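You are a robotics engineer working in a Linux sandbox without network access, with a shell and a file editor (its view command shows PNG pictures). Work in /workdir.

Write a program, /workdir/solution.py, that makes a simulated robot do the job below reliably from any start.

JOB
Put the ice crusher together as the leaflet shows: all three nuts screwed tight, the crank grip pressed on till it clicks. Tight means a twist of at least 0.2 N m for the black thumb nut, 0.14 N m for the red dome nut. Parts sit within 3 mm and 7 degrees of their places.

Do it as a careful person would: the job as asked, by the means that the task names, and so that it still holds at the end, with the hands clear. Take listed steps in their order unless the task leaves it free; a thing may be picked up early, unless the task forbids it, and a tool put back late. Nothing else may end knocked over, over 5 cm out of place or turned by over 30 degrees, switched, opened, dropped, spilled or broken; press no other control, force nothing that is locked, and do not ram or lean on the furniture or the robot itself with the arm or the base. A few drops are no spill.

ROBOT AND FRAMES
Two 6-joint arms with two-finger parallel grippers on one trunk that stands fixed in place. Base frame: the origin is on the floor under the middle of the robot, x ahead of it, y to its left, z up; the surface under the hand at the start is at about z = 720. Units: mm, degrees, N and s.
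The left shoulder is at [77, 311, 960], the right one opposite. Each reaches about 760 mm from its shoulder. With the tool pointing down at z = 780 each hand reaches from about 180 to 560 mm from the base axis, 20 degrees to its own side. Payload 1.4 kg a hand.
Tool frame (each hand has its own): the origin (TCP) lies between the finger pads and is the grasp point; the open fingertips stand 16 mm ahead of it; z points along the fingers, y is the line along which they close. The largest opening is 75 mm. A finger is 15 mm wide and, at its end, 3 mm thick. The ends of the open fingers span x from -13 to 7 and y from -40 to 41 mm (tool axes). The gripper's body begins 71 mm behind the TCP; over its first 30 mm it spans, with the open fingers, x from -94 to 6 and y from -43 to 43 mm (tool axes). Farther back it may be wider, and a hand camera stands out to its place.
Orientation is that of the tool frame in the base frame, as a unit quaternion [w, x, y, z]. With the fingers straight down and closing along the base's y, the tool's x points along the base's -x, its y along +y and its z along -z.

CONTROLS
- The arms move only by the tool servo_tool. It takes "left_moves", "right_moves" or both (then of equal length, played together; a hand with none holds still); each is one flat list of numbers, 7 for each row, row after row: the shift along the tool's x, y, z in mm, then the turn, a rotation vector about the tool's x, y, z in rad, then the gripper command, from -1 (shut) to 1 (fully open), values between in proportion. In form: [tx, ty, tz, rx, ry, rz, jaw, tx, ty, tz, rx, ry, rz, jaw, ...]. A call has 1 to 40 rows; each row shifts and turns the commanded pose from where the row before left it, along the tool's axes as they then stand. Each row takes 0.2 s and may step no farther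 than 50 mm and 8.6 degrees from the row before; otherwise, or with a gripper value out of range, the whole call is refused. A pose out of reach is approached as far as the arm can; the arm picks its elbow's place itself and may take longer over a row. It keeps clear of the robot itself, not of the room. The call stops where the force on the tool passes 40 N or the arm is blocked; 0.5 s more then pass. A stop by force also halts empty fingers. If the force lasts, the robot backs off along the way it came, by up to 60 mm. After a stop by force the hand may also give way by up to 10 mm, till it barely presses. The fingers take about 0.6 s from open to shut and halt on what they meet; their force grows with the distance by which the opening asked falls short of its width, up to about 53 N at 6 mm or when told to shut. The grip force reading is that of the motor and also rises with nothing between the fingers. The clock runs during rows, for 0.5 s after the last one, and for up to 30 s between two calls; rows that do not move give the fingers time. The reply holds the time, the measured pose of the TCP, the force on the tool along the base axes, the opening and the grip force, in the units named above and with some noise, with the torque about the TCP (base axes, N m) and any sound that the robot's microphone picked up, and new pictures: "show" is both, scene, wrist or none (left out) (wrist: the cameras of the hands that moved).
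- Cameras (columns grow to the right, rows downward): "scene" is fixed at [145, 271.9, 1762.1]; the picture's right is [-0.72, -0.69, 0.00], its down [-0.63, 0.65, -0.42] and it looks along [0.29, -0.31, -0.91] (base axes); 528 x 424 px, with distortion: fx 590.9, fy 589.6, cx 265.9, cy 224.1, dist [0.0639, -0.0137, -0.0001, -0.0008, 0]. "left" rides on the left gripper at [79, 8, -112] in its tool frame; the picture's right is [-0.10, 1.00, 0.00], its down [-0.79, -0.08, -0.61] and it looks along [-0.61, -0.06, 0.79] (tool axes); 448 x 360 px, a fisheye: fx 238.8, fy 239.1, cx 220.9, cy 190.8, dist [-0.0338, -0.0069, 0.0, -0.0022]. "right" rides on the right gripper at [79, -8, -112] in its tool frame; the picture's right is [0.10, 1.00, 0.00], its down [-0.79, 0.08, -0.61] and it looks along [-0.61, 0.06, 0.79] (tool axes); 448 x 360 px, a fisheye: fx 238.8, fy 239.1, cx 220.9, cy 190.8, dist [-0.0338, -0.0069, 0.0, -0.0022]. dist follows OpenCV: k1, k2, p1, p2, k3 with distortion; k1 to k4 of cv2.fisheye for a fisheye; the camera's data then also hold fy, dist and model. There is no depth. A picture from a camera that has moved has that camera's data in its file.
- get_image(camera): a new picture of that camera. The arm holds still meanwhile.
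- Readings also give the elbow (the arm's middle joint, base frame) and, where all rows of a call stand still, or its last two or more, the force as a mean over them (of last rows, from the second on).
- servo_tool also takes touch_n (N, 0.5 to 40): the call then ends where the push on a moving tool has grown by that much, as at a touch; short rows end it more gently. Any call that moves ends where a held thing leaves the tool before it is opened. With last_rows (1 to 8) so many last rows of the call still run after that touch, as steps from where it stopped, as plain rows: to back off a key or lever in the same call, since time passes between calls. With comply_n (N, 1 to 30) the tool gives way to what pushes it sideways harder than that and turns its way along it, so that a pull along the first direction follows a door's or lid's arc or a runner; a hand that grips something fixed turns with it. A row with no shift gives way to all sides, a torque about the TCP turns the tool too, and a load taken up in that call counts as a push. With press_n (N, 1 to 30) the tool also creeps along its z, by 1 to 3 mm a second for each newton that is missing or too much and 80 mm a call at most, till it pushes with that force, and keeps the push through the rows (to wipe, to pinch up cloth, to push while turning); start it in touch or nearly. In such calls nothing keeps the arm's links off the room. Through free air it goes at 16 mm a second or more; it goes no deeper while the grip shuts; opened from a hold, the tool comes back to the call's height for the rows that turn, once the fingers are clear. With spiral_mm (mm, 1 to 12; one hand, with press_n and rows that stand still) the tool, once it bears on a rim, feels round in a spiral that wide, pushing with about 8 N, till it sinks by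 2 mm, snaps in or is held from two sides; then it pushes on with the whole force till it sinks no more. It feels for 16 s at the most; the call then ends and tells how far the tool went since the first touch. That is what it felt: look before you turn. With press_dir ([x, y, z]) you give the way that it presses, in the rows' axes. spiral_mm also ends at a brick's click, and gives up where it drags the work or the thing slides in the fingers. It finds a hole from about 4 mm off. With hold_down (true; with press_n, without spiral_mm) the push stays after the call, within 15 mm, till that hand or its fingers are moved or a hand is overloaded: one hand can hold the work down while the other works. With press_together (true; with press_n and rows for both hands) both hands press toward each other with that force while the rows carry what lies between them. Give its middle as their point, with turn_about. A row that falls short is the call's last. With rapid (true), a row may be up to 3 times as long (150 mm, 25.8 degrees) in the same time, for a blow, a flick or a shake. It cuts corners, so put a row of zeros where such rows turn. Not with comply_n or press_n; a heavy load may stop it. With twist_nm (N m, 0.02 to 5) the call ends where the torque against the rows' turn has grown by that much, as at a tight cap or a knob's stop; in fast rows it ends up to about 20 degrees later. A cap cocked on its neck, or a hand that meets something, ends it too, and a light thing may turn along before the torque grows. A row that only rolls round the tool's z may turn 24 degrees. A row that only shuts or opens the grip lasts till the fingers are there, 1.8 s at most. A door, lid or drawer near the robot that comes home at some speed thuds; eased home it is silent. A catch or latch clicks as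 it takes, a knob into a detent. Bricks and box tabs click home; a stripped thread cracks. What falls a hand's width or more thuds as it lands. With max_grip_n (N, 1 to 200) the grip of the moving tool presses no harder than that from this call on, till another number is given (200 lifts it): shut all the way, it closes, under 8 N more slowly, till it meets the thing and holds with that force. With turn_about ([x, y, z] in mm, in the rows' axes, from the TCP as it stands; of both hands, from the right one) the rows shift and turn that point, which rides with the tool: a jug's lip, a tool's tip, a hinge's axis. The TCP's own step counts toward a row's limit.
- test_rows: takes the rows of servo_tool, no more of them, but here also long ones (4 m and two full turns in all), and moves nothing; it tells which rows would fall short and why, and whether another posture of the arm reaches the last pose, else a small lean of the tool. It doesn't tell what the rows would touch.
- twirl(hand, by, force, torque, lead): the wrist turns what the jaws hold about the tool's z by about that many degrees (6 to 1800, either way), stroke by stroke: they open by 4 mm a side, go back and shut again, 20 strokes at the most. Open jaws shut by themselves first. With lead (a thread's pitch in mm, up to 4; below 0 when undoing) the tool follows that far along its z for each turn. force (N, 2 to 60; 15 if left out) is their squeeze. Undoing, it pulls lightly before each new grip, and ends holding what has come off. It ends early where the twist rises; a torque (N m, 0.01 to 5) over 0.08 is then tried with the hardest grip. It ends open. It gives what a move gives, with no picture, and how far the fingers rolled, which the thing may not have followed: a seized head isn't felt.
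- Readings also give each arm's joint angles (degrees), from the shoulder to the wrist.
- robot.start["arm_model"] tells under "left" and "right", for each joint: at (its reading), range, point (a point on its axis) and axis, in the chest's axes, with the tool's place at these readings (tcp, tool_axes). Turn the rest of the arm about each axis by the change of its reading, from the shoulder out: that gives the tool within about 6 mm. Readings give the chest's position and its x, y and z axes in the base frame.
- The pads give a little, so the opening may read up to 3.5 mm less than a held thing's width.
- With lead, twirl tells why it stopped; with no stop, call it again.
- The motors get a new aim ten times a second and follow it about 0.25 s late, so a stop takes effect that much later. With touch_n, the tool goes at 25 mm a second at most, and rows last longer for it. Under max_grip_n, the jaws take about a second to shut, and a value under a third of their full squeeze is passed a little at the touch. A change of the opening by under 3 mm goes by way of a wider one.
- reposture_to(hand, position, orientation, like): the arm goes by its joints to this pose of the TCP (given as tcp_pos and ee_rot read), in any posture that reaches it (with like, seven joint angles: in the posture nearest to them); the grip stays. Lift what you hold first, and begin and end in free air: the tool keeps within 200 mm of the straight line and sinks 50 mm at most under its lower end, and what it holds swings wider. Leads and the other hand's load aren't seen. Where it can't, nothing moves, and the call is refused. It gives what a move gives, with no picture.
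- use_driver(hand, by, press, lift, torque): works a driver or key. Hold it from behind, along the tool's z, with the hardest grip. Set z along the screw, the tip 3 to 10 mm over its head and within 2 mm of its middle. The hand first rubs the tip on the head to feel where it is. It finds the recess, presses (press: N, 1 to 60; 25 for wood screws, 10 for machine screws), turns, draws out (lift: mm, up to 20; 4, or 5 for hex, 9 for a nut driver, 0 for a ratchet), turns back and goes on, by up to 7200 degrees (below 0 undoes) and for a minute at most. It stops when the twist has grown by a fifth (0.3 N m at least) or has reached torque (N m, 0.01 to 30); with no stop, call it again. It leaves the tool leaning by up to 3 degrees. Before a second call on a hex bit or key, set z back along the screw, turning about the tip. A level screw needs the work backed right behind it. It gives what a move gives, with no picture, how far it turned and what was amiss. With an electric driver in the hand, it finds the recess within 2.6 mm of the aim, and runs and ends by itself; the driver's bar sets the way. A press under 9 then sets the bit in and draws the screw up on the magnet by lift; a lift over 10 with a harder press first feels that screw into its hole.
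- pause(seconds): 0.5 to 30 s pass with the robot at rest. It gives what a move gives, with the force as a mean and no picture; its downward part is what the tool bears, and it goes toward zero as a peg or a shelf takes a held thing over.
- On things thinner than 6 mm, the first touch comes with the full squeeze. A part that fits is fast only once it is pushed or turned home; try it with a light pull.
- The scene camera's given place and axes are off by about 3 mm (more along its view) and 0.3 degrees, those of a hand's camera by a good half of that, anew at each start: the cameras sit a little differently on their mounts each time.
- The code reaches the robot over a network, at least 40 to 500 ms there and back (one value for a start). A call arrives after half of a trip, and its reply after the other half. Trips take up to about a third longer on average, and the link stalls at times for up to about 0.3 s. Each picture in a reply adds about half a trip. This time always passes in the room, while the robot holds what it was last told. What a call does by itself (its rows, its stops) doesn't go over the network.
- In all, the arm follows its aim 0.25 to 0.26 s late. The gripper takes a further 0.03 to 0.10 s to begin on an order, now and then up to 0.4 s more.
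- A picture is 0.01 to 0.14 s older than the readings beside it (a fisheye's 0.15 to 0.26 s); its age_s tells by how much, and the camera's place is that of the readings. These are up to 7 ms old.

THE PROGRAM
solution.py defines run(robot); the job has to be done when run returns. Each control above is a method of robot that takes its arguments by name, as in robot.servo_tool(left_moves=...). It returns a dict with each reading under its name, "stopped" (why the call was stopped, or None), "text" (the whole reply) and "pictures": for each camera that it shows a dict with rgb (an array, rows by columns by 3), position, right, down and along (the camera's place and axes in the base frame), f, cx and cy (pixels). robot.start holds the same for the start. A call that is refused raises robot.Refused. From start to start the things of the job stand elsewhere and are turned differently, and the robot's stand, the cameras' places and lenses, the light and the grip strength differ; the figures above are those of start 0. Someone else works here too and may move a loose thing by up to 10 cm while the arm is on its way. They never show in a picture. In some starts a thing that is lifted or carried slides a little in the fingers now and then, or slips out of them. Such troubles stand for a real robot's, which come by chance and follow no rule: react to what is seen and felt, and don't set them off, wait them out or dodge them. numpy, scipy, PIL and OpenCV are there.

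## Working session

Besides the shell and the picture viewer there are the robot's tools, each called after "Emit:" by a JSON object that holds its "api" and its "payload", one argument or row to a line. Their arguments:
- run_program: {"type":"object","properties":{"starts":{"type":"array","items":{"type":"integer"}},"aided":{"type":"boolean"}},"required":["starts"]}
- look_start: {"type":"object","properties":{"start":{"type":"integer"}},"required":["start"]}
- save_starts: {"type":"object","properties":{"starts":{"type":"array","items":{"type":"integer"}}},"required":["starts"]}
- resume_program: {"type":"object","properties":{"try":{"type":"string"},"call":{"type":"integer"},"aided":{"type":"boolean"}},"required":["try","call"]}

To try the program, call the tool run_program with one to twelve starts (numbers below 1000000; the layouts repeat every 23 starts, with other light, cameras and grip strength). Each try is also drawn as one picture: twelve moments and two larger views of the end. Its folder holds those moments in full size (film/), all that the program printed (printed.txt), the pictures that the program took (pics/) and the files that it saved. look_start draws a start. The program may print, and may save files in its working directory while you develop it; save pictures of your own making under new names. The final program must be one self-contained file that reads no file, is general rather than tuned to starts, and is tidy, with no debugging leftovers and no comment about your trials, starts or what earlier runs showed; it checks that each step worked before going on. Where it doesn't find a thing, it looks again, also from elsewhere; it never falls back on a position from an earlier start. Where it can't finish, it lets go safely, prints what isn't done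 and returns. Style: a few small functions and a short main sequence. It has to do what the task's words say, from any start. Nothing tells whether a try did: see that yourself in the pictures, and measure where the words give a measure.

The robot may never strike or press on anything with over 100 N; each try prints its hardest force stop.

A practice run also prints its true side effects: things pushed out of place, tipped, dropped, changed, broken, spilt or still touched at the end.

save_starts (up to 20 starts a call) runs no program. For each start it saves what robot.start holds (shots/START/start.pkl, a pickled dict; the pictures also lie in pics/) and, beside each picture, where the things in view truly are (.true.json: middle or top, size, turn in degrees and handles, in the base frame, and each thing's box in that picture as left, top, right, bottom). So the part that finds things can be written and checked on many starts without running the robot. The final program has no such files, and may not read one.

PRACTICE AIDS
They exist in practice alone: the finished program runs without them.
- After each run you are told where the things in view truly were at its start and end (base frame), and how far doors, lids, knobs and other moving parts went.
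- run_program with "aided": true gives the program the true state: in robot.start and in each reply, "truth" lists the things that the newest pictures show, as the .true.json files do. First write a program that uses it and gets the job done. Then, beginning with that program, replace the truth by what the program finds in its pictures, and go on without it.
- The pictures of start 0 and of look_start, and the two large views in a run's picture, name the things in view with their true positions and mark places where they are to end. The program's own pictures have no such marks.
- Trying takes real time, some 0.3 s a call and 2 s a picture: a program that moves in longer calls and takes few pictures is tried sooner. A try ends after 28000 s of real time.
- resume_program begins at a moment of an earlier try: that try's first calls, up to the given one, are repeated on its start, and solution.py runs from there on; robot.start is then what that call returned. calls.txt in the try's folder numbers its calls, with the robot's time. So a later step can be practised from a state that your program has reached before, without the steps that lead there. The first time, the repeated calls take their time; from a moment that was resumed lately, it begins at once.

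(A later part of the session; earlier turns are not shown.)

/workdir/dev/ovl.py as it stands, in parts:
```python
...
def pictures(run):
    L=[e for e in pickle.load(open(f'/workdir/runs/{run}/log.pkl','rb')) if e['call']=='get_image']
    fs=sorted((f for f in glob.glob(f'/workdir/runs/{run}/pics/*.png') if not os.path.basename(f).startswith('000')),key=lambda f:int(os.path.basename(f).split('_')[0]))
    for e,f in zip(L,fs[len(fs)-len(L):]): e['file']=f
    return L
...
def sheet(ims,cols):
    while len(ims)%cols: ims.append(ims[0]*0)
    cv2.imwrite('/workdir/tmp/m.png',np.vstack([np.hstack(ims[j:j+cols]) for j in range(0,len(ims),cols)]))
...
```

```bash
cd /workdir; cat src/60_plan* src/80_find* src/90_main*
```

```text
# ---------------------------------------------------------------- choosing a hand and a pinch

HOVER = 45
PITCHES, ODD_PITCHES = (0, 15, 30, 42, 52), (-45, -30, 60)
FINGERTIP = np.array([(7, 0, 14.5), (0, 0, 16), (-9, 0, 12), (-28, 0, -14)])
TURNS = range(0, 360, 15)


def raised(T, by):
    return shift(z=by) @ T


def turned(T, degrees):
    return pose(T[:3, 3], (spin(2, degrees) @ T)[:3, :3])


def withdrawn(T, by):
    """A hand's pose farther up, with the same things between its fingers."""
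    return shift(*by * unit(UP - T[:3, 1] * T[2, 1])) @ T


def opening(name, play):
    return min(75, KINDS[name].width + play)


def pinch_at(tip, pitch, aside=0):
    """The hand's pose in a part's frame with the fingertips at this height."""
    drop = -moved(aimed(0, pitch), FINGERTIP)[:, 2].min()
    return shift(-1.5 - pitch / (20 if pitch > 0 else 6.5), aside, tip + drop) @ aimed(0, pitch)


def pinches(name, pitches):
    """The hand's possible poses in a part's frame, each with its pitch."""
    kind, places = KINDS[name], [spin(2, turn) for turn in TURNS if name != 'crank' or abs(wrap(turn, 180)) <= 30]
    if name == 'stand':
        places = [shift(s * STUD) @ place for s in SIDES for place in places if s * place[0, 0] < .6]
    for tip, pitch, s in itertools.product(kind.tips, pitches, SIDES if kind.aside else (1,)):
        if name != 'stand' or pitch >= 30 + 10 * (tip < 70):
            yield from ((place @ pinch_at(tip, pitch, s * kind.aside), pitch) for place in places)


class Chooser:
    """Rates poses of a hand by how well they are reached and how clear of things they are."""

    def __init__(self, bench, part=None):
        self.room, self.known = Room(bench, part), {}

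    def cost(self, arm, T, width, heights, fine=0):
        """Fine moves want a well bent elbow."""
        key = arm.side, width, heights, fine, *T[:3].round(1).ravel()
            self.known[key] = self.rate(arm, T, width, heights, fine)

    def rate(self, arm, T, width, heights, fine):
        joints = np.array([arm.model.joints_for(raised(T, h)) for h in (heights[0], heights[-1])])
        free = min(map(leeway, joints))
        if free < 0:
            return np.inf
        hulls = hand_hulls(arm, width)
        gap = min(self.room.gap(hulls, raised(T, h), 12) for h in heights)
        straight = max(75 - joints[:, 2].mean(), 0) ** 2 / 300
        return np.inf if gap < 2.5 else 12 / (free + 3) + 12 / gap + abs(joints[0, 4:]).sum() / 60 + fine * straight

    def taking(self, arm, part, pinch):
        return self.cost(arm, part.T @ pinch, opening(part.name, 26), (0, 20, HOVER), .3)

    def fitting(self, arm, name, T):
        """The cost of fitting a part, if the hand would be at T with the part on its seat."""
        kind = KINDS[name]
        heights = kind.release, (kind.release + kind.entry) / 2, kind.entry + 10, kind.clear + 25
        return self.cost(arm, T, opening(name, 10), heights) + self.cost(arm, T, kind.width, (kind.entry,), 3) / 3


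def choose(bench, part, goals):
    """The best (arm, pinch, goal) by which one pinch takes the part to one of the goals; None if there is none."""
    chooser, best = Chooser(bench, part), (np.inf, None)
    swings = (-25, 0, 25) if part.name == 'crank' else (0,)
    for arm, (pinch, pitch) in itertools.product(bench.arms, pinches(part.name, PITCHES)):
        cost = abs(pitch - 15) / 25 + chooser.taking(arm, part, pinch)
        for goal in goals if cost < best[0] else ():
            total = cost + np.mean([chooser.fitting(arm, part.name, goal @ spin(2, a) @ pinch) for a in swings])
            if total < best[0]:
                best = total, (arm, pinch, goal)
    return best[1]


def free_spots(bench, part):
    """Places on the board with room around them for the part, the nearest to the stand and the robot first."""
    taken = np.vstack([Room(bench, part).few, *bench.kept_free])
    grid = moved(bench.board.T, np.array(list(itertools.product(range(-260, 261, 26), range(-110, 111, 22), [9]))))
    size = np.hypot(*part.skin[:, :2].T).max()
    room = np.linalg.norm(grid[:, None, :2] - thinned(taken[:, :2], 9), axis=2).min(1) - size
    liking = np.linalg.norm(grid - bench.part('stand').T[:3, 3] * [.7, .7, 1], axis=1) - 4 * np.minimum(room, 50)
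    inside = (abs(moved(inv(bench.board.T), grid)[:, :2]) + min(size, 40) < [290, 140]).all(1)
    return [grid[k] for k in np.argsort(liking) if room[k] > 15 and inside[k]]


def choose_rest(chooser, arm, part, pinch, spot, tilt):
    """The cost and the hand's pose for setting a pinched part down at a spot, with its axis tilted about so far."""
    best = np.inf, None
    for pitch in (-30, -15, *PITCHES):
        held = aimed(0, pitch) @ inv(pinch)
        skin, askew = moved(held, part.skin), abs(tilt_of(held) - tilt)
        foot = np.r_[moved(held, part.middle * UP)[:2], skin[:, 2].min()]
        for turn in TURNS if askew < 16 else ():
            T = shift(*spot) @ spin(2, turn) @ shift(*-foot) @ aimed(0, pitch)
            cost = askew / 4 + chooser.cost(arm, T, opening(part.name, 14), (0, HOVER), .3)
            best = min(best, (cost, T), key=lambda option: option[0])
    return best


def choose_detour(bench, part, goals):
    """The (arm, pinch, hand's pose) for laying a part down so that it is easier to take to its seat, or None."""
    chooser, flipped = Chooser(bench, part), tilt_of(part.T) > 135
    flip = shift(z=part.skin[:, 2].max()) @ spin(1, 180) if flipped else np.eye(4)
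    options = {}
    for arm, (pinch, pitch) in itertools.product(bench.arms, pinches(part.name, PITCHES + ODD_PITCHES)):
        option = chooser.taking(arm, part, flip @ pinch), arm, flip @ pinch
        if option[0] < options.get((arm, pitch), [np.inf])[0]:
            options[arm, pitch] = option
    for spot in free_spots(bench, part)[:40] if options else ():
        plans = [(choose_rest(chooser, arm, part, pinch, spot, 90 * flipped), cost, arm, pinch)
                 for cost, arm, pinch in options.values()]
        (cost, T), _, arm, pinch = min(plans, key=lambda plan: plan[0][0] + plan[1])
        if cost < np.inf and (flipped or takeable(bench, part, T @ inv(pinch), goals)):
            return arm, pinch, T


def takeable(bench, part, T, goals):
    """Whether one pinch would take the part to its seat if it lay at T."""
    before = part.local, part.parent, part.info
    bench.lay(part, T)
    plan = choose(bench, part, goals)
    part.put(*before)
    return plan is not None


def handy(T, reach):
    """Whether a stand at T is well within reach."""
    points = moved(T, np.array([(0, 0, 0), (-STUD, 0, 0), (STUD, 0, 0)]))
    radii = np.hypot(points[:, 0] - 60, abs(points[:, 1]) - 300)
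    return radii[0] < reach and radii.max() < reach + 25 and points[:, 0].min() > 270


def glide(start, end, pace):
    """Poses of the stand on its way from one pose to another, at most so many mm or degrees apart."""
    step = to_twist(inv(start) @ end)
    return [start @ from_twist(step * k) for k in np.linspace(0, 1, int(np.linalg.norm(step) / pace) + 2)]


def choose_berth(bench, stand):
    """The nearest place within reach to drag the stand to, and the parts that lie in the way."""
    plate, options = stand.solids[0], []
    loose = [(part, moved(part.T, thinned(part.skin, 8))) for part in bench.known if not part.parent and part is not stand]
    for x, y, turn in itertools.product(range(-150, 151, 25), range(-60, 61, 15), (-20, 0, 20)):
        T = bench.board.T @ shift(x, y, BOARD - TABLE) @ spin(2, turn)
        T = T @ spin(2, 180 * (T[:3, 0] @ stand.T[:3, 0] < 0))
        if handy(T, 520) and (bench.ground(moved(T, plate.corners)) == BOARD).all():
            way = [inv(at) for at in glide(stand.T, T, 20)]
            blocking = [part for part, skin in loose if min(plate.distance(moved(back, skin)).min() for back in way) < 18]
            cost = np.linalg.norm(to_twist(inv(stand.T) @ T)) + sum(15 + part.radius for part in blocking)
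            options.append((cost, T, blocking))
    if not options:
        raise Setback('there is no place within reach for the stand')
    return min(options, key=lambda option: option[0])[1:]


def choose_view(bench, point, arms, skip=0, distances=(60, 110, 170, 240)):
    """A hand and a pose from which its camera sees a point well; skip passes over the best ones."""
    chooser, options = Chooser(bench), []
    for arm, pitch, turn, distance in itertools.product(arms, (0, 20, 40), (-45, 0, 45), distances):
        yaw = heading(point - arm.model.shoulder[:3, 3]) + turn
        T = shift(*point) @ aimed(yaw, pitch) @ shift(-40 + distance / 4, 0, -distance)
        cost, eye = chooser.cost(arm, T, 75, (-12, 0)), (T @ arm.camera.local)[:3, 3]
        if cost < np.inf:
            aims = point + 12 * np.array([(1, 0, 0), (-1, 0, 0), (0, 1, 0), (0, -1, 0), (0, 0, 1)]) - eye
            hidden = cast(bench.known, eye, unit(aims))[0] < np.linalg.norm(aims, axis=1) - 35
            options.append((cost + distance * (1 + pitch / 70) / 60 + 2 * hidden.sum(), arm, T))
    if not options:
        raise Setback('no place to look from')
    return sorted(options, key=lambda option: option[0])[3 * skip % len(options)][1:]


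def choose_strokes(bench, nut, axis):
    """The (arm, pinch, first and last angle) that turn a nut about its axis farthest in one stroke."""
    room, turns, best = Room(bench, nut), np.arange(-240, 241, 5), (-np.inf, None)
    for arm, pitch in itertools.product(bench.arms, (15, 30, 42, 52, 62)):
        pinch, hulls = pinch_at(KINDS[nut.name].tips[0], pitch), hand_hulls(arm, opening(nut.name, 10))
        poses = [axis @ spin(2, turn) @ pinch for turn in turns]
        joints = np.array([[arm.model.joints_for(raised(T, h)) for h in (0, 30)] for T in poses])
        runs, count = ndimage.label([min(map(leeway, q)) > 3 and q[0, 2] > 40 and room.gap(hulls, T, 6) > 3
                                     for T, q in zip(poses, joints)])
        for run in range(1, count + 1):
            arc = turns[runs == run]
            worth = min(np.ptp(arc), 200) - pitch
            if np.ptp(arc) >= 60 and worth > best[0]:
                best = worth, (arm, pinch, min(arc[-1] - 5, arc.mean() + 100), max(arc[0] + 5, arc.mean() - 100))
    return best[1]


# ---------------------------------------------------------------- finding things

def detect(bench, views, part):
    raise NotImplementedError


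def look_over(bench, points, skip=0):
    """Views from well above onto some points of the table."""
    views, plans = [], []
    for point in points:
        with contextlib.suppress(Setback):
            plans.append(choose_view(bench, point, bench.arms, skip, (230, 270)))
    for arm, T in sorted(plans, key=lambda plan: plan[0].sign):
        bench.visit(arm, T)
        views.append(bench.look(arm).freeze(arm))
    return views


def all_over(bench):
    return moved(bench.board.T, np.array(list(itertools.product((-230, 0, 230), (-100, 100), [0]))))


def survey(bench):
    """Finds the board and the stand from high up, and then all the parts from nearer."""
    views = []
    for arm in bench.arms:
        for turn, reach in ((15, 270), (-35, 340)):
            bench.visit(arm, arm.model.shoulder @ spin(2, turn * arm.sign) @ shift(reach, 0, 15) @ aimed(0, 0))
            view = bench.shoot(arm)
            fit([view], [arm.camera], arm.fingers, (4, 2))
            views.append(view.freeze(arm))
    detect(bench, views, bench.board)
    detect(bench, views, bench.part('stand'))
    views = look_over(bench, all_over(bench))
    for part in bench.parts[1:]:
        detect(bench, views, part)


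def search(bench, part):
    """Finds a part that is not where it was: nearby at first, then all over the table."""
    near = np.r_[part.T[:2, 3], BOARD + 70 * (part.name == 'stand')]
    part.put(part.T)
    for attempt in range(4):
        around = near + np.array([(0, 0, 0), (-50, 80, 0), (-50, -80, 0)])
        if detect(bench, look_over(bench, all_over(bench) if attempt % 2 else around, attempt // 2), part):
            return
    raise Setback(f'the {part.name} is nowhere to be seen')


# ---------------------------------------------------------------- the job

def drag(bench, stand, berth):
    """Pulls the stand over the board by one of its posts."""
    plan = choose(bench, stand, [berth])
    if not plan:
        raise Setback('no hand can pull the stand nearer')
    arm, pinch, _ = plan
    grasp(bench, arm, stand, pinch, 25)
    held = inv(stand.T) @ arm.hand.T
    arm.follow([arm.model.joints_for(T @ held) for T in glide(stand.T, berth, 5)], free=False)
    stand.put(flattened(arm.hand.T @ inv(held)), None, firmness(5, 5, .05, .05, .05, 8))
    let_go(arm, 'stand', 30)
    glance(bench, arm, stand)


def flattened(T):
    return shift(*T[:2, 3], BOARD) @ spin(2, heading(T[:2, 0]))


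def draw_near(bench, stand):
    """Brings a stand that is too far off within reach, after clearing its way."""
    for _ in range(3):
        if handy(stand.T, 548):
            return
        berth, blocking = choose_berth(bench, stand)
        bench.kept_free = [moved(T, stand.solids[0].skin(15)) for T in glide(stand.T, berth, 20)]
        for part in blocking:
            plan = choose(bench, part, [part.T])
            if not plan:
                raise Setback(f'the {part.name} is in the way of the stand')
            take(bench, plan[0], part, plan[1])
            put_aside(bench, plan[0])
        drag(bench, stand, berth)
        bench.kept_free = []


def mount(bench, part, seat):
    """Takes a part to its seat and sets it on."""
    turns = (0, 180) if part.name in ('housing', 'hopper', 'crank') else TURNS
    arm, goal = fetch(bench, part, [pose(seat.T[:3, 3], bench.part('stand').T[:3, :3]) @ spin(2, a) for a in turns])
    seat.local = seat.local @ spin(2, heading((inv(seat.T) @ goal)[:2, 0]))
    fitting, arm.clicked = Fitting(bench, arm, seat), False
    view = fitting.approach()
    if part.name == 'crank':
        engage(fitting, view)
    else:
        fitting.enter()
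        press(fitting) if part.name == 'grip' else fitting.lower()
    fitting.release(KINDS[part.name].release if part.name in TIGHT else 0)


def back_off(bench, arm):
    """Draws a hand up out of whatever it was doing; it keeps only what it really holds."""
    if arm.load and not holds(arm, arm.load):
        arm.load.put(arm.load.T)
        arm.load = None
    if arm.load:
        near = np.hypot(*(arm.load.T - bench.part('stand').T)[:2, 3]) < 100
        top = max(moved(part.T, part.skin)[:, 2].max() for part in bench.known if not bench.holder(part))
        arm.go(raised(arm.hand.T, max((top if near else BOARD) + 15 - arm.load.T[2, 3], 5)), 8)
    elif Room(bench).gap(hand_hulls(arm, arm.width), arm.hand.T, 25) < 25:
        arm.open_to(min(75, arm.width + 14))
        arm.go(withdrawn(arm.hand.T, 50))
    arm.anchor()


def recheck(bench, part):
    """Looks at a loose part, and searches for it if it has gone."""
    if part in bench.known:
        with contextlib.suppress(Setback):
            arm, T = choose_view(bench, moved(part.T, part.middle), bench.arms, 0, (170, 240))
            bench.visit(arm, T)
            return glance(bench, arm, part)
    search(bench, part)


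def recover(bench, part, seat):
    """Frees the hands after a setback, and finds out where the stand and the part now are."""
    for arm in bench.arms:
        back_off(bench, arm)
        if arm.load:
            put_aside(bench, arm)
    recheck(bench, bench.part('stand'))
    if not seated(part) and np.hypot(*(part.T - seat.T)[:2, 3]) < 25:
        thread = KINDS[part.name].release / 2 * (part.name in TIGHT)
        with contextlib.suppress(Setback):
            check_seat(bench, None, part, seat, thread, thread + 2.2)
    if part.parent is None:
        recheck(bench, part)


def seated(part):
    return part.parent is not None and part.info is not LEANING


def install(bench, name, x):
    """Carries out one step of the leaflet, with fresh tries after setbacks."""
    seat = Body('seat', local=shift(x, 0, KINDS[name].seat), parent=bench.part(KINDS[name].base))
    part = min((part for part in bench.parts if part.name == name and part.parent is None),
               key=lambda part: np.linalg.norm(part.T - seat.T))
    for attempt in range(7):
        try:
            if attempt or part not in bench.known:
                recover(bench, part, seat)
            if name in ('cup', 'housing'):
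                draw_near(bench, seat.parent)
            if not seated(part):
                mount(bench, part, seat)
            if name in TIGHT:
                Screwing(bench, part, seat).run()
            return
        except Setback as trouble:
            print(f'Setback: {trouble}.')
    raise Setback(f'the {name} could not be fitted')


def stand_clear(bench):
    """Lays down what a hand still holds and takes both hands away."""
    for arm in bench.arms:
        with contextlib.suppress(Setback, bench.robot.Refused):
            back_off(bench, arm)
            if arm.load:
                put_aside(bench, arm)
        with contextlib.suppress(Setback, bench.robot.Refused):
            bench.park(arm)


def run(robot):
    bench, steps = Bench(robot), list(STEPS)
    try:
        survey(bench)
        while steps:
            install(bench, *steps[0])
            steps.pop(0)
        print('The ice crusher is put together.')
    except (Setback, robot.Refused) as trouble:
        print(f'Stopped: {trouble}. Not done: {", ".join(name for name, _ in steps)}.')
    stand_clear(bench)
```

```bash
cd /workdir; cat src/70_hands*
```

```text
# ---------------------------------------------------------------- taking parts and laying them down

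SURE = .16                              # the least support for a thing that is really there


def glance(bench, arm, part):
    """Measures a part's pose afresh."""
    view = bench.look(arm, part)
    if support([view], part) < SURE:
        raise Setback(f'the {part.name} is not where it should be')
    if part.parent is None:
        bench.lay(part, part.T, view.camera.T[:3, 3])


def holds(arm, part):
    return max(KINDS[part.name].width - 6, .3) < arm.width < KINDS[part.name].width + 4


def grasp(bench, arm, part, pinch, lift):
    """Comes down from so high and pinches a part."""
    arm.jaw = opening(part.name, 26) / 37.5 - 1
    bench.visit(arm, withdrawn(part.T @ pinch, lift))
    glance(bench, arm, part)
    arm.go(withdrawn(part.T @ pinch, 14), within=2.5)
    glance(bench, arm, part)
    arm.go(part.T @ pinch, 6, within=2)
    arm.open_to(0)
    if not holds(arm, part):
        raise Setback(f'the fingers missed the {part.name}')


def take(bench, arm, part, pinch):
    """Pinches a part and lifts it."""
    lift = HOVER if part.parent is None else KINDS[part.name].clear + 20
    grasp(bench, arm, part, pinch, lift)
    miss, across = to_twist(inv(arm.hand.T) @ part.T @ pinch), np.cross([0, 1, 0], pinch[2, :3])
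    miss[1], miss[3:] = 0, miss[3:] - across * (across @ miss[3:])      # the pads centre it and square it up
    part.put(from_twist(miss) @ inv(pinch), arm.hand, IN_HAND)
    arm.load = part
    if not arm.go(raised(arm.hand.T, lift)) or not holds(arm, part):
        raise Setback(f'the {part.name} did not come up')
    glance(bench, arm, part)
    part.put(part.local, arm.hand, IN_HAND)


def let_go(arm, name, up):
    """Opens the fingers and draws them away."""
    arm.open_to(max(opening(name, 14), arm.width))
    arm.load = None
    arm.go(withdrawn(arm.hand.T, up))


def set_down(bench, arm, T):
    """Lays the held part down where it touches the table with the hand at T."""
    part = arm.load
    bench.travel(arm, raised(T, 30))
    bench.look(arm, part)
    skin = moved(T @ part.local, part.skin)
    T = raised(T, (bench.ground(skin) - skin[:, 2]).max())
    arm.go(raised(T, 6), within=3)
    arm.go(T, 3, free=False)
    bench.lay(part, settled(part))
    let_go(arm, part.name, HOVER)
    part.info = firmness(5, 5, 1, 1, 1, 8)
    glance(bench, arm, part)


def settled(part):
    """The pose into which a part tips when it is let go: on its foot, on its side or on its head."""
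    axis, tilt = part.T[:3, 2], tilt_of(part.T)
    by = (90 * round(tilt / 90) - tilt) * unit(np.cross(UP, axis))
    middle = moved(part.T, part.middle)
    return from_twist(np.r_[middle, by]) @ shift(*-middle) @ part.T


def put_aside(bench, arm):
    """Sets the held part down, as upright as may be, where there is room."""
    part, chooser = arm.load, Chooser(bench)
    tilt = 90 * (tilt_of(inv(part.local)) < 105)
    for spot in free_spots(bench, part):
        cost, T = choose_rest(chooser, arm, part, inv(part.local), spot, tilt)
        if cost < 8:
            return set_down(bench, arm, T)
    raise Setback(f'there is no room to lay the {part.name} down')


def fetch(bench, part, goals):
    """Gets a part into a hand, by way of the table if it must be turned or passed over; gives the hand and the goal."""
    for _ in range(4):
        plan = choose(bench, part, goals)
        if plan:
            take(bench, plan[0], part, plan[1])
            return plan[0], plan[2]
        plan = choose_detour(bench, part, goals)
        if not plan:
            break
        take(bench, plan[0], part, plan[1])
        set_down(bench, plan[0], plan[2])
    raise Setback(f'no hand can take the {part.name} to its place')


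# ---------------------------------------------------------------- fitting parts

PUSH = 2.2
ASIDES = ((0, 0), (0, 0), (-1.3, 0), (1.3, 0), (0, 0), (0, 1.3), (0, -1.3), (-2.6, 0), (2.6, 0), (0, 0))
MOUTHS = {'housing': [(-STUD, 0, 22), (STUD, 0, 22)], 'hopper': [(-STUD, 0, 0), (STUD, 0, 0)]}


def zigzag(sway, roll=0):
    """Swings of the wrist's joints that rub a part sideways over a rim."""
    swing, time = np.zeros((27, 6)), np.arange(1, 25) * 2 * np.pi
    swing[:24, 4], swing[:24, 5] = np.linspace(.6, 1, 24) * sway * np.sin(time / 8), roll * np.sin(time / 12)
    return swing


class Fitting:
    """A held part on its way to its seat."""

    def __init__(self, bench, arm, seat):
        self.bench, self.arm, self.part, self.seat = bench, arm, arm.load, seat
        self.kind, self.mouths = KINDS[self.part.name], np.array(MOUTHS.get(self.part.name, [(0, 0, 0)]), float)
        self.short, self.rim = self.part.name == 'dome', -np.inf
        self.unfelt = len(self.mouths) == 1 and self.part.name not in ('dome', 'grip')

    def over(self, rise):
        """The hand's pose with the part so far over its seat."""
        return raised(self.seat.T, rise) @ inv(self.part.local)

    def misses(self):
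        """From the part's holes to where they belong."""
        return moved(self.seat.T, self.mouths) - moved(self.part.T, self.mouths)

    def rise(self):
        return -self.misses()[:, 2].min()

    def astray(self):
        return np.hypot(*self.misses()[:, :2].T).max()

    def look(self):
        view = watch(self.bench, self.arm, self.seat, self.part)
        if not holds(self.arm, self.part) or support([view], self.part) < SURE * .7:
            raise Setback(f'the {self.part.name} has slipped')
        return view

    def approach(self):
        self.bench.travel(self.arm, self.over(self.kind.clear + 22))
        view = self.look()
        if self.kind.clear > self.kind.entry + 15:
            self.arm.go(self.over(self.kind.clear + 10), 8, within=2)
        return view

    def hover(self):
        self.arm.go(self.over(self.kind.entry + 6), 8, within=2)
        self.arm.anchor()
        return self.look()

    def align(self, aside):
        """Brings the holes over their places, but so many mm outward and sideways."""
        offset = (spin(2, self.arm.q[0]) @ shift(*aside))[:3, 3]
        for _ in range(5):
            if np.hypot(*(self.misses() + offset)[:, :2].T).max() > .6:
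                self.arm.nudge(moved(self.part.T, self.mouths), self.misses() + offset)

    def touch(self):
        """A picture hardly tells how far off the part is; but now it bears on a rim of known height."""
        ray = unit(self.part.T[:3, 3] - self.arm.camera.T[:3, 3])
        slide = ray * np.clip((self.kind.entry - .2 - self.rise()) * ray[2] / (ray[2] ** 2 + .15), -4, 4)
        own, self.unfelt = np.r_[ray @ self.part.T[:3, :3], 0, 0, 0], False
        self.part.put(inv(self.arm.hand.T) @ shift(*slide) @ self.part.T, self.arm.hand, IN_HAND + 2 * np.outer(own, own))

    def sunk(self):
        """Whether the part has gone on; if it seems so, it must also go deeper."""
        if self.rise() < self.kind.entry - 1.5:
            self.arm.lean(min(self.rise() - self.kind.release, 5), PUSH + 1)
        height = forward(self.arm.q)[2, 3]
        self.rim = max(self.rim, height)
        return self.astray() < 4 and (self.rise() < self.kind.entry - 3.5 or self.short and height < self.rim - 1.7)

    def peck(self, aside, roll=0):
        """One try at setting the part on; it is lifted again if that fails."""
        self.align(aside)
        self.arm.lean(self.rise() - self.kind.entry, PUSH)
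        if self.sunk():
            return True
        self.look()
        if self.unfelt and self.rise() > self.kind.entry - 2.5:
            self.touch()
        if self.astray() < 2.5:
            self.arm.lean(0, PUSH, zigzag(2, roll))
            if self.sunk():
                return True
        self.arm.hoist(self.kind.entry + 4 - self.rise())
        if not 0 < self.rise() - self.kind.entry < 10 or self.astray() > 7:
            self.hover()
        return False

    def enter(self):
        """A part that goes on only a short way first feels for the height of the rim."""
        self.hover()
        if not any(self.peck(aside) for aside in ((0, 4.5),) * self.short + ASIDES):
            raise Setback(f'the {self.part.name} does not go on')

    def lower(self):
        for _ in range(3):
            self.arm.go(self.over(self.kind.release - 2), 5, free=False)
            if self.rise() < self.kind.release + 2.5:
                break
            self.arm.lean(0, PUSH + 1, zigzag(2))

    def release(self, rise=0):
        """Lets go, and checks that the part then sits so far over its seat."""
        self.part.put(raised(self.seat.local, rise), self.seat.parent, SEATED)
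        let_go(self.arm, self.part.name, max(50, self.kind.clear - self.kind.release + 15))
        check_seat(self.bench, self.arm, self.part, self.seat, rise)


def watch(bench, arm, seat, part):
    """Measures the assembly under a seat, and the part that belongs there."""
    stand = bench.part('stand')
    view = bench.look(arm, *seat.parent.chain(), part)
    if support([view], *[b for b in bench.parts if stand in b.chain()]) < SURE:
        raise Setback('the stand is not where it should be')
    stand.belief = stand.local
    if seat.parent.info is SWIVELS:
        crank = seat.parent
        crank.belief = shift(z=KINDS['crank'].seat) @ spin(2, heading(crank.local[:2, 0])) @ spin(1, 2.3)
    return view


def check_seat(bench, arm, part, seat, rise=0, slack=2.2):
    """Makes sure that a part sits so far over its seat; else it is noted where it hangs, or as lost."""
    crank = part.name == 'crank'
    for attempt in range(arm is None, 3):
        if attempt:
            arm, T = choose_view(bench, moved(seat.T, part.middle * 1.6 * UP), [arm] if arm else bench.arms, attempt - 1)
            bench.visit(arm, T)
        part.put(raised(seat.local, rise) @ spin(1, 4 * crank), seat.parent, firmness(.7, .7, 3, 2, 2, 3 + 4 * crank))
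        view = watch(bench, arm, seat, part)
        off = to_twist(inv(part.belief) @ part.local)
        if support([view], part) > SURE and abs(off[2]) < slack and np.hypot(*off[3:5]) < 5:
            return part.put(turned(part.belief, off[5]), seat.parent, SWIVELS if crank else SEATED)
    poses = []
    for height in np.arange(0, KINDS[part.name].entry + 3, 6):
        part.put(raised(seat.local, height), seat.parent, firmness(2, 2, 3, 5, 5, 5))
        sweep([view], part, [part])
        fit([view], [part], [part], (4, 2))
        poses.append((support([view], part), part.local))
    found, local = max(poses, key=lambda pair: pair[0])
    part.put(local, seat.parent, LEANING) if found > SURE else part.put(seat.T)
    raise Setback(f'the {part.name} does not sit right')


def hex_corners(view, rotor):
    """For each heading from 0 to 59 degrees: how clearly the rotor's hexagon shows an edge there."""
    toward = heading(view.camera.T[:3, 3] - rotor.T[:3, 3])
    angles = (toward + wrap(np.arange(60) - toward, 60) + np.array([-7, 7])[:, None, None]) * DEG
    points = np.stack(np.broadcast_arrays(7.8 * np.cos(angles), 7.8 * np.sin(angles), np.arange(89.5, 96)[:, None]), -1)
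    before, after = np.median(lookup(view.rgb, view.project(points + rotor.T[:3, 3])), axis=1)
    return np.linalg.norm(after - before, axis=1)


def engage(fitting, view):
    """Sets the crank on the rotor's hexagon, and then turns it along the stand."""
    seat, rotor, arm = fitting.seat, fitting.seat.parent, fitting.arm
    straight, corners = seat.local, hex_corners(view, rotor) + hex_corners(fitting.hover(), rotor)
    phase = corners.argmax() + 30 - heading(seat.T[:2, 0])
    for trial in (0, 0, 10, -10, 20, -20, 30, 0):
        seat.local = straight @ spin(2, wrap(phase + trial, 60))
        fitting.hover()
        if any(fitting.peck(aside, 4) for aside in ASIDES[:3]):
            fitting.lower()
            seat.local = straight
            arm.go(fitting.over(0), 3, free=False)
            return
    raise Setback('the crank does not go on')


def press(fitting):
    """Pushes the grip down till it has clicked, and leaves the crank along the stand."""
    arm, crank = fitting.arm, fitting.seat.parent
    fitting.lower()
    for force in range(6, 22, 3):
        arm.bear(force)
        if arm.clicked:
            break
    arm.bear(0)
    if not arm.clicked:
        raise Setback('the grip does not click')
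    fitting.look()
    askew = wrap(heading(crank.T[:2, 0]) - heading(fitting.bench.part('stand').T[:2, 0]), 180)
    if abs(askew) > 3:
        crank.put(turned(crank.belief, -askew), crank.parent, SWIVELS)
        arm.go(fitting.over(0), 3, free=False)


# ---------------------------------------------------------------- screwing

TIGHT = {'nut': .34, 'dome': .24}       # N m beyond the joints' friction, with a margin


class Screwing:
    """A hand that turns a nut down its thread, stroke by stroke."""

    def __init__(self, bench, nut, seat):
        self.bench, self.nut, self.seat, self.idle = bench, nut, seat, [.08]
        plan = choose_strokes(bench, nut, shift(*seat.T[:3, 3]))
        if not plan:
            raise Setback(f'no hand can turn the {nut.name}')
        self.arm, self.pinch, self.first, self.last = plan

    def hold(self, angle, rise=0):
        return shift(*self.seat.T[:2, 3], self.nut.T[2, 3] + rise) @ spin(2, angle) @ self.pinch

    def swing(self, start, end, rise, **options):
        angles = np.linspace(start, end, int(abs(end - start) / 7.5) + 2)[1:]
        return self.arm.follow([self.arm.model.joints_for(self.hold(a, rise)) for a in angles], **options)

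    def measure(self):
        self.nut.put(shift(*self.seat.local[:2, 3], self.nut.local[2, 3]), self.seat.parent, firmness(.5, .5, 1.5, 1, 1, 3))
        if support([watch(self.bench, self.arm, self.seat, self.nut)], self.nut) < SURE * .7:
            self.nut.put(self.nut.T)
            raise Setback(f'the {self.nut.name} has come off')
        self.nut.local[2, 3] = np.clip(self.nut.local[2, 3], self.seat.local[2, 3], self.seat.local[2, 3] + 8)

    def reach(self):
        self.arm.jaw = opening(self.nut.name, 12) / 37.5 - 1
        self.bench.visit(self.arm, self.hold(self.first, 30))
        self.measure()

    def grip(self, force):
        self.arm.go(self.hold(self.first, 1.5), 6, within=2)
        self.arm.open_to(0, force)

    def go_back(self):
        """Lets go and swings to where a stroke begins."""
        self.arm.open_to(opening(self.nut.name, 12))
        turn = heading((self.arm.hand.T @ inv(self.pinch))[:2, 0])
        middle = (self.first + self.last) / 2
        self.swing(middle + wrap(turn - middle), self.first, 2)
        self.arm.anchor()

    def stroke(self):
        """A light stroke; tells whether the nut ran free all the way."""
        self.grip(15)
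        free = self.swing(self.first, self.last, 0, free=False, twist_nm=.12)
        self.idle += [self.arm.twist] * free
        return free

    def wring(self):
        """A slow and firm stroke; tells whether the nut got tight."""
        self.grip(40)
        wanted = TIGHT[self.nut.name] + np.clip(np.median(self.idle), 0, .2)
        for angle in np.arange(self.first - 4, max(self.last, self.first - 90), -4):
            self.arm.follow([self.arm.model.joints_for(self.hold(angle, 1))], free=False)
            if self.arm.twist > wanted:
                self.arm.send([self.arm.q])
                return True
        return False

    def run(self):
        self.reach()
        for count in range(1, int(4500 / (self.first - self.last))):
            free = self.stroke()
            self.go_back()
            if not free:
                if self.wring():
                    let_go(self.arm, self.nut.name, 50)
                    return check_seat(self.bench, self.arm, self.nut, self.seat)
                self.go_back()
            if count % 3 == 0 or not free:
                self.measure()
        raise Setback(f'the {self.nut.name} does not get tight')
```

```bash
cd /workdir; cat solution.py; cat dev/harness.py dev/tr.py dev/load.py dev/ed.py dev/last.sh
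```

```text
import sys; sys.path.insert(0,'/workdir/dev')
from tr import *
def run(robot):
    n=int(os.getcwd().split('start')[-1]); robot=begin(robot); b=S.Bench(robot); T=truth_of(n); used=[]
    def detect(bench,views,part):
        t=next(t for t in T if NAMES[t['name']]==part.name and not any(t is u for u in used)); used.append(t)
        if part.name=='board': part.put(shift(*t['centre'][:2],720)@spin(2,t['yaw']),None,FLAT)
        elif t['tilt']<3: bench.lay(part,true_pose(t))
        return True
    S.detect=detect
    try:
        S.survey(b)
        for t in T:
            if t['tilt']>45:
                for skip in (0,2):
                    arm,P=S.choose_view(b,np.array(t['centre'])+[0,0,10],b.arms,skip,(60,110)); b.visit(arm,P); b.look(arm)
    finally: robot.save()
import sys, pickle, time, json, os
sys.path.insert(0,'/workdir/dev')
from load import *
S=load(); globals().update({k:v for k,v in S.__dict__.items() if not k.startswith('__')})
class Logged:
    def __init__(s,robot): s.r=robot; s.log=[]; s.start=robot.start; s.Refused=robot.Refused; s.n=0
    def __getattr__(s,name):
        f=getattr(s.r,name)
        def g(**kw):
            t=time.time(); rep=f(**kw); s.n+=1; lean=dict(rep)
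            if name=='get_image': lean['pictures']={c:{k:v for k,v in p.items() if k!='rgb'} for c,p in rep['pictures'].items()}; lean['text']=''
            s.log.append(dict(call=name,n=s.n,kw={k:v for k,v in kw.items() if 'moves' not in k},rep=lean,real=time.time()-t)); return rep
        return g
    def save(s): pickle.dump(s.log,open('log.pkl','wb'))
def extra(rep):
    skip = ('tcp_pos', 'ee_rot', 'contact_force', 'moment', 'width', 'grip_force', 'joint angles', 'elbow', 'chest', 'joints allow', 'time_s', 'truth')
    return [l for l in rep['text'].split('\n') if not any(k in l.split(':')[0] for k in skip)]
import viz
NAMES={'crusher stand':'stand','steel catch cup':'cup','red mill housing':'housing','brass bush':'bush','toothed ring':'ring','toothed rotor':'rotor','white hopper':'hopper','blue hopper lid':'lid','crank arm':'crank','black thumb nut':'nut','red dome nut':'dome','black crank grip':'grip','crusher parts board':'board'}
MID=dict(stand=73.5,cup=34,housing=63,bush=6,ring=19.5,rotor=49,hopper=25,lid=12,crank=11,nut=7.5,dome=10,grip=17,board=4.5)
def truth_of(n):
    out=[]
    for k in range(n%23,40,23):
        for c in ('scene','left','right'):
            for t in json.load(open(f'/workdir/shots/{k}/pics/000_{c}.true.json'))['things']:
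                if t['name'] in NAMES and not any(o['name']==t['name'] and np.allclose(o['centre'],t['centre'],atol=3) for o in out): out.append(t)
    return out
def true_pose(t):
    g=NAMES[t['name']]; return shift(*t['centre'])@spin(2,t['yaw'])@shift(-31.5*(g=='crank'),0,-MID[g])
def from_truth(bench,n=0):
    for t in truth_of(n):
        g=NAMES[t['name']]; T=true_pose(t); T[2,3]=720 if abs(T[2,3]-720)<2 else 729 if abs(T[2,3]-729)<2 else T[2,3]
        if g=='crank' and n==0: T=pickle.load(open('/workdir/tmp/hands0.pkl','rb'))['crank']
        if g=='board': bench.board.put(T,None,FLAT)
        else: next(p for p in bench.parts if p.name==g and p.info is None).put(T,None,FLAT)
def part(bench,name,k=0): return [p for p in bench.parts if p.name==name][k]
def checkpoint(bench,name,**more):
    r=bench.robot
    for o in [bench]+bench.arms: o.robot=None
    pickle.dump((bench,more),open(f'ck_{name}.pkl','wb'))
    for o in [bench]+bench.arms: o.robot=r
    print('CHECKPOINT',name,'call',r.n)
def restore(robot,run,name):
    bench,more=pickle.load(open(f'/workdir/runs/{run}/ck_{name}.pkl','rb'))
    for p in bench.parts:
        if p.info is not None and np.array_equal(p.info,getattr(S,'SEATED',0)): p.info=S.SEATED
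    for o in [bench]+bench.arms: o.robot=robot
    bench.more=more
    return bench
def snap(view,name,bodies=None):
    os.makedirs('ov',exist_ok=True); cv2.imwrite(f'ov/{name}.png',viz.draw(S,view,bodies,2,text=name))
def begin(robot,n=0):
    import builtins; f=open('dev.txt','w',1); sys.stdout=f; r=Logged(robot); r.n=n; return r
def tell(a,tag):
    print('%-10s t %.1f'%(tag,a.reply['time_s']),'p',a.hand.T[:3,3].round(1),'lead',(a.command-a.q).round(1),'F',a.force,'w',a.width,a.reply[a.side+'_grip_force'],a.reply['stopped'] or '',*extra(a.reply))
def truth_rel(rep,*names):
    T=rep.get('truth') or []
    for t in T:
        if NAMES.get(t['name']) in names: print('   truth',NAMES[t['name']],t['centre'],'yaw',t['yaw'],'tilt',t['tilt'],t['foot_top_z'])
"""wraps the program's functions with terse logging"""
from harness import *
import functools
def truth_for(b,p):
    for e in b.robot.log[::-1]:
        if e['call']=='get_image':
            c=moved(p.T,np.array([31.5*(p.name=='crank'),0,MID[p.name]])); ts=[t for t in e['rep'].get('truth') or [] if NAMES.get(t['name'])==p.name]
            if not ts: return None,None
            t=min(ts,key=lambda t:np.linalg.norm(t['centre']-c)); return t,c-t['centre']
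def f1(v): return '['+' '.join('%.1f'%x for x in np.ravel(v))+']'
def wrap_(owner,name,before=None,after=None):
    f=getattr(owner,name)
    @functools.wraps(f)
    def g(*a,**k):
        if before: before(*a,**k)
        r=f(*a,**k)
        if after: after(r,*a,**k)
        return r
    setattr(owner,name,g)
def now(b): return 'c%d t%.0f'%(b.robot.n,max(a.reply['time_s'] for a in b.arms))
def after_look(v,b,arm,*subs):
    who=sys._getframe(2).f_code.co_name
    if who=='watch': who=sys._getframe(3).f_code.co_name+'<'+sys._getframe(4).f_code.co_name
    s='  look %s %s %s'%(now(b),who,arm.side[0])
    if subs:
        p=subs[-1]; t,e=truth_for(b,p); ray=unit(p.T[:3,3]-v.camera.T[:3,3])
        s+=' %s sup %.2f d%s'%(p.name,support([v],p),f1(to_twist(inv(p.belief)@p.local)))
        if t: s+=' err%s tilt %d/%.0f'%(f1(e),t['tilt'],tilt_of(p.T))+(' yaw %.0f'%wrap(heading(p.T[:2,0])-t['yaw'],180) if p.name in('housing','hopper','crank') else '')
        if len(subs)>1: st=b.part('stand'); s+=' st %.2f'%support([v],*[x for x in b.parts if st in x.chain()]); t,e=truth_for(b,st); s+=f1(e[:2]) if t else ''
    print(s)
    b.robot.log[-1]['state']=dict(n=b.robot.n,who=who,cam=v.camera.T,hand=arm.hand.T,width=arm.width,side=arm.side,board=b.board.T,parts=[(p.name,p.T,bool(b.holder(p))) for p in b.known],sub=b.known.index(subs[-1]) if subs and subs[-1] in b.known else None)
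wrap_(S.Bench,'look',None,after_look)
def after_send(r,arm,*a,**k):
    x=[l[:110] for l in extra(arm.reply) if 'mean force' not in l and 'stops so far' not in l and 'torque grew' not in l]
    if x: print('  !',sys._getframe(2).f_code.co_name,'c%d'%arm.robot.n,*x)
wrap_(S.Arm,'send',None,after_send)
wrap_(S,'take',lambda b,arm,p,G: print(' take',p.name,now(b),arm.side,'pitch %.0f'%(180-tilt_of(G)),'at',f1(p.T[:3,3]),'q',arm.model.joints_for(p.T@G).round()),lambda r,b,arm,p,G: print('  width',arm.width))
wrap_(S.Fitting,'approach',None,lambda r,f: print('  q',f.arm.q.round()))
def after_lean(r,arm,drop,push,swing=None):
    f=sys._getframe(2).f_locals.get('self')
    if isinstance(f,S.Fitting): m=f.misses(); print('   %s %s rise %.1f'%('zig' if swing is not None else 'lean',f1(m[:,:2]),f.rise()-f.kind.entry))
wrap_(S.Arm,'lean',None,after_lean)
wrap_(S.Fitting,'touch',None,lambda r,f: print('   touch',f1(f.misses()[:,:2])))
wrap_(S.Fitting,'lower',None,lambda r,f: print('   lowered %.1f'%f.rise()))
def after_bear(r,arm,push):
    f=sys._getframe(2).f_locals.get('fitting')
    if f: print('   bear',push,f1(f.misses()),'F',arm.force if hasattr(arm,'force') else arm.reply[arm.side+'_contact_force'])
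wrap_(S.Arm,'bear',None,after_bear)
wrap_(S.Screwing,'reach',lambda s: print('  screw',s.arm.side,'pitch %.0f'%(180-tilt_of(s.pinch)),s.first,s.last))
wrap_(S.Screwing,'stroke',None,lambda r,s: print('   stroke',r,'M %.2f w %.1f'%(s.arm.twist,s.arm.width)))
def after_wring(r,s): print('   wring',r,now(s.bench),[e['rep'][s.arm.side+'_moment'][2] for e in s.bench.robot.log[-14:] if e['call']=='servo_tool'])
wrap_(S.Screwing,'wring',None,after_wring)
wrap_(S,'install',lambda b,name,x: print('==',name,now(b),'cpu %.0f'%time.process_time()))
def after_shoot(v,b,arm): b.robot.log[-1]['shot']=dict(q=arm.q,hand=arm.hand.T,info=arm.hand.info,mount=arm.camera.local,width=arm.width,side=arm.side)
wrap_(S.Bench,'shoot',None,after_shoot)
def port(old,robot):
    """a new Bench from an old checkpoint"""
    st=robot.start; robot.start=pickle.load(open('/workdir/shots/23/start.pkl','rb')); b=S.Bench(robot); robot.start=st; b.board.put(old.board.T,None,S.FLAT); m={}
    for a,o in zip(b.arms,old.arms): a.model=o.model; a.camera.local=o.camera.local; a.friction=o.friction; a.command=o.command; a.jaw=o.jaw; a.read(robot.start); m[o.hand]=a.hand
    for p in old.parts: m[p]=Body(p.name,SHAPES[p.name]); b.parts.append(m[p])
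    for p in old.parts:
        if p.parent is None: m[p].put(p.T,None,S.FLAT)
        elif p.parent.name=='hand': m[p].put(p.local,m[p.parent],S.IN_HAND); b.holder(m[p]).load=m[p]
    for p in old.parts:
        if p.parent is not None and p.parent.name=='stand':
            k=S.KINDS[p.name]; base=b.part(k.base); L=inv(base.T)@b.part('stand').T@p.belief; m[p].put(shift(L[0,3]*(p.name=='nut'),0,k.seat)@spin(2,heading(L[:2,0])),base,S.SEATED)
    return b
import glob, types, sys, pickle, numpy as np, os
os.environ.setdefault('OMP_NUM_THREADS', '1')
np.set_printoptions(precision=2, suppress=True, linewidth=200)
def source(upto='99'):
    return ''.join(open(f).read() for f in sorted(glob.glob('/workdir/src/*.py')) if os.path.basename(f)[:2] <= upto)
def load(upto='99'):
    S = types.ModuleType('S'); sys.modules['S'] = S
    for f in sorted(glob.glob('/workdir/src/*.py')):
        if os.path.basename(f)[:2] <= upto: exec(compile(open(f).read(), f, 'exec'), S.__dict__)
    return S
def sub(f,a,b):
    f='/workdir/'+f if '/' in f else [p for p in __import__('glob').glob('/workdir/src/*.py') if f in p][0]
    s=open(f).read(); assert s.count(a)==1,(f,s.count(a),a); open(f,'w').write(s.replace(a,b))
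#!/bin/bash
cd /workdir; d=$(ls -d runs/* | tail -1); echo $d; cut -c1-${1:-210} $d/dev.txt | tail -${2:-200}; grep -v '^$' $d/printed.txt | tail -8
```

```bash
cd /workdir; cat dev/ovl.py dev/top.py dev/plan.py; ls runs/025_start5 runs/025_start5/pics
```

```text
"""ovl.py run n1,n2,.. [half=70] [raw=1] [cols=3]: the recorded state drawn over the pictures, zoomed on the subject"""
import sys,pickle; sys.path.insert(0,'/workdir/dev')
from harness import *
def pictures(run):
    L=[e for e in pickle.load(open(f'/workdir/runs/{run}/log.pkl','rb')) if e['call']=='get_image']
    fs=sorted((f for f in glob.glob(f'/workdir/runs/{run}/pics/*.png') if not os.path.basename(f).startswith('000')),key=lambda f:int(os.path.basename(f).split('_')[0]))
    for e,f in zip(L,fs[len(fs)-len(L):]): e['file']=f
    return L
def picture(e):
    p=next(iter(e['rep']['pictures'].values())); return p if 'rgb' in p else dict(p,rgb=cv2.imread(e['file'])[...,::-1].copy())
def looks(run): return [e for e in pictures(run) if 'state' in e]
def rebuild(e):
    s=e['state']; pic=picture(e); hand=Body('hand',local=s['hand']); cam=Body('camera',local=inv(s['hand'])@s['cam'],parent=hand)
    parts=[Body(n,SHAPES[n],T) for n,T,h in s['parts']]; fing=[Body('finger',finger(k),shift(y=k*s['width']/2),hand,gap=30) for k in SIDES]
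    return View(pic,cam,[Body('board',SHAPES['board'],s['board'],gap=50)]+parts+fing),parts,hand
def tile(v,centre,half,size,draw=True,text=''):
    z=size/(2*half); M=np.array([[z,0,-(centre[0]-half)*z],[0,z,-(centre[1]-half)*z]])
    im=cv2.warpAffine(np.clip(255*(v.rgb/230)**.75,0,255).astype(np.uint8)[...,::-1],M,(size,size),flags=cv2.INTER_CUBIC)
    if draw:
        o=Outline(v,[b for b in v.bodies if b.solids],2.5)
        for p in o.pixels@M[:,:2].T+M[:,2]: cv2.circle(im,tuple(int(x) for x in p.round()),1,(0,255,0),-1)
    im=im[::-1,::-1].copy() if v.fisheye else im
    cv2.putText(im,text,(4,16),0,.55,(0,255,255),1); return im
def sheet(ims,cols):
    while len(ims)%cols: ims.append(ims[0]*0)
    cv2.imwrite('/workdir/tmp/m.png',np.vstack([np.hstack(ims[j:j+cols]) for j in range(0,len(ims),cols)]))
if __name__=='__main__':
    kw=dict(half=70,raw=0,cols=3); kw.update({a.split('=')[0]:int(a.split('=')[1]) for a in sys.argv[3:]})
    L={e['state']['n']:e for e in looks(sys.argv[1])}; ims=[]
    for n in map(int,sys.argv[2].split(',')):
        v,parts,hand=rebuild(L[n]); k=L[n]['state']['sub']
        c=v.project(moved(parts[k].T,parts[k].middle)) if k is not None and kw['half']<200 else v.centre
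        for d in ([0,1] if kw['raw']==1 else [0] if kw['raw']==2 else [1]): ims.append(tile(v,c,kw['half'],1500//kw['cols'],d,'%d %s'%(n,L[n]['state']['who'])))
    sheet(ims,kw['cols'])
import sys; sys.path.insert(0,'/workdir/dev')
from harness import *
class Fake:
    class Refused(Exception): pass
    def __init__(s,n): s.start=pickle.load(open(f'/workdir/shots/{n}/start.pkl','rb')); s.n=0
def bench_of(n):
    b=Bench(Fake(n)); from_truth(b,n); return b
def top(b,text='',s=.62):
    im=np.full((500,500,3),235,np.uint8); P=lambda p: np.int32(np.c_[250-(p[:,1]-b.board.T[1,3]*.8)*s,500-(p[:,0]-20)*s])
    cv2.fillPoly(im,[cv2.convexHull(P(moved(b.board.T,b.board.skin)))],(190,180,170))
    for p in b.furniture+b.parts:
        for so in p.solids:
            cv2.fillPoly(im,[cv2.convexHull(P(moved(p.T,so.skin(4))))],LOOKS[so.look][0][::-1])
    for p in b.parts: cv2.putText(im,p.name,tuple(P(p.T[None,:3,3])[0]+[8,-8]),0,.4,(0,0,0),1)
    for y in (-300,300):
        for r in (520,600,680): cv2.circle(im,tuple(P(np.array([[60,y]]))[0]),int(r*s),(0,150,0),1)
    cv2.putText(im,str(text),(4,16),0,.6,(0,0,200),2); return im
if __name__=='__main__':
    viz.sheet([top(bench_of(int(n)),n) for n in sys.argv[1:]],3)
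"""offline run of the planner over layouts"""
import sys; sys.path.insert(0,'/workdir/dev')
from top import *
def f1(v): return '['+' '.join('%.0f'%x for x in np.ravel(v))+']'
def fake_take(b,arm,p,G):
    print(' %s:%s%.0f J3 %.0f'%(p.name,arm.side[0],180-tilt_of(G),arm.model.joints_for(p.T@G)[2]),end=''); p.put(inv(G),arm.hand,IN_HAND); arm.load=p
def fake_down(b,arm,T):
    p=arm.load; arm.hand.put(T); b.lay(p,settled(p)); arm.load=None; print(' DOWN',f1(p.T[:3,3]),'tilt %.0f'%tilt_of(p.T),end='')
def fake_drag(b,st,berth):
    pl=choose(b,st,[berth]); print(' DRAG',f1(berth[:2,3]),'%.0f'%heading(berth[:2,0]),pl and (pl[0].side,round(180-tilt_of(pl[1])),pl[0].model.joints_for(st.T@pl[1]).round(),pl[0].model.joints_for(berth@pl[1]).round())); st.put(berth,None,FLAT)
S.take,S.set_down,S.drag=fake_take,fake_down,fake_drag
def go(n,spin_=0):
    b=bench_of(n); t0=time.process_time(); print('==',n,end='')
    for t in truth_of(n):
        if t['tilt']>45:
            p=min(b.parts,key=lambda p:np.linalg.norm(p.T[:2,3]-t['centre'][:2])); b.lay(p,shift(*t['centre'])@spin(2,t['yaw']+spin_)@spin(1,t['tilt'])@shift(z=-7.5))
    for name,x in STEPS:
        seat=Body('seat',local=shift(x,0,KINDS[name].seat),parent=b.part(KINDS[name].base))
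        p=min((p for p in b.parts if p.name==name and p.parent is None),key=lambda p:np.linalg.norm(p.T-seat.T))
        try:
            if name=='cup': S.draw_near(b,seat.parent)
            turns=(0,180) if name in('housing','hopper','crank') else TURNS
            arm,goal=S.fetch(b,p,[pose(seat.T[:3,3],b.part('stand').T[:3,:3])@spin(2,a) for a in turns])
            print('/%.0f'%arm.model.joints_for(raised(goal,KINDS[name].entry)@inv(p.local))[2],end=''); arm.load=None
            seat.local=seat.local@spin(2,heading((inv(seat.T)@goal)[:2,0]))
        except Setback as e: print(' !!',e,end='')
        p.put(seat.local,seat.parent,SEATED)
        if name in TIGHT:
            s=choose_strokes(b,p,shift(*seat.T[:3,3])); print(' (%s%.0f %.0f)'%(s[0].side[0],180-tilt_of(s[1]),s[2]-s[3]) if s else ' !!NOSTROKE',end='')
    print(' cpu %.0f'%(time.process_time()-t0))
if __name__=='__main__':
    for n in sys.argv[1:]: go(int(n))
runs/025_start5:
calls.txt
dev.txt
film
film.png
log.pkl
pics
printed.txt
solution.py

runs/025_start5/pics:
000_left.json
000_left.png
000_right.json
000_right.png
000_scene.json
000_scene.png
006_left.json
006_left.png
010_left.json
010_left.png
016_right.json
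016_right.png
020_right.json
020_right.png
024_right.json
024_right.png
027_right.json
027_right.png
031_right.json
031_right.png
038_left.json
038_left.png
041_left.json
041_left.png
045_left.json
045_left.png
052_right.json
052_right.png
059_left.json
059_left.png
```

```bash
cd /workdir; cat > dev/t_v.py <<'E'
import sys; sys.path.insert(0,'/workdir/dev')
from ovl import *
L=pictures(sys.argv[1]); ims=[cv2.imread(e['file'])[::-1,::-1].copy() for e in L]
sheet(ims,3)
E
python3 dev/t_v.py 025_start5; cat runs/025_start5/dev.txt; cat runs/025_start5/calls.txt | tail -5
```

```text
  look c19 t34 look_over r
  look c22 t38 look_over r
  look c25 t42 look_over r
  look c30 t52 look_over l
  look c33 t56 look_over l
  look c36 t60 look_over l
  look c41 t72 run r
  look c46 t85 run l
42 77.5 s servo_tool
43 78.5 s reposture_to
44 84.1 s servo_tool
45 85.1 s reposture_to
46 85.3 s get_image
```

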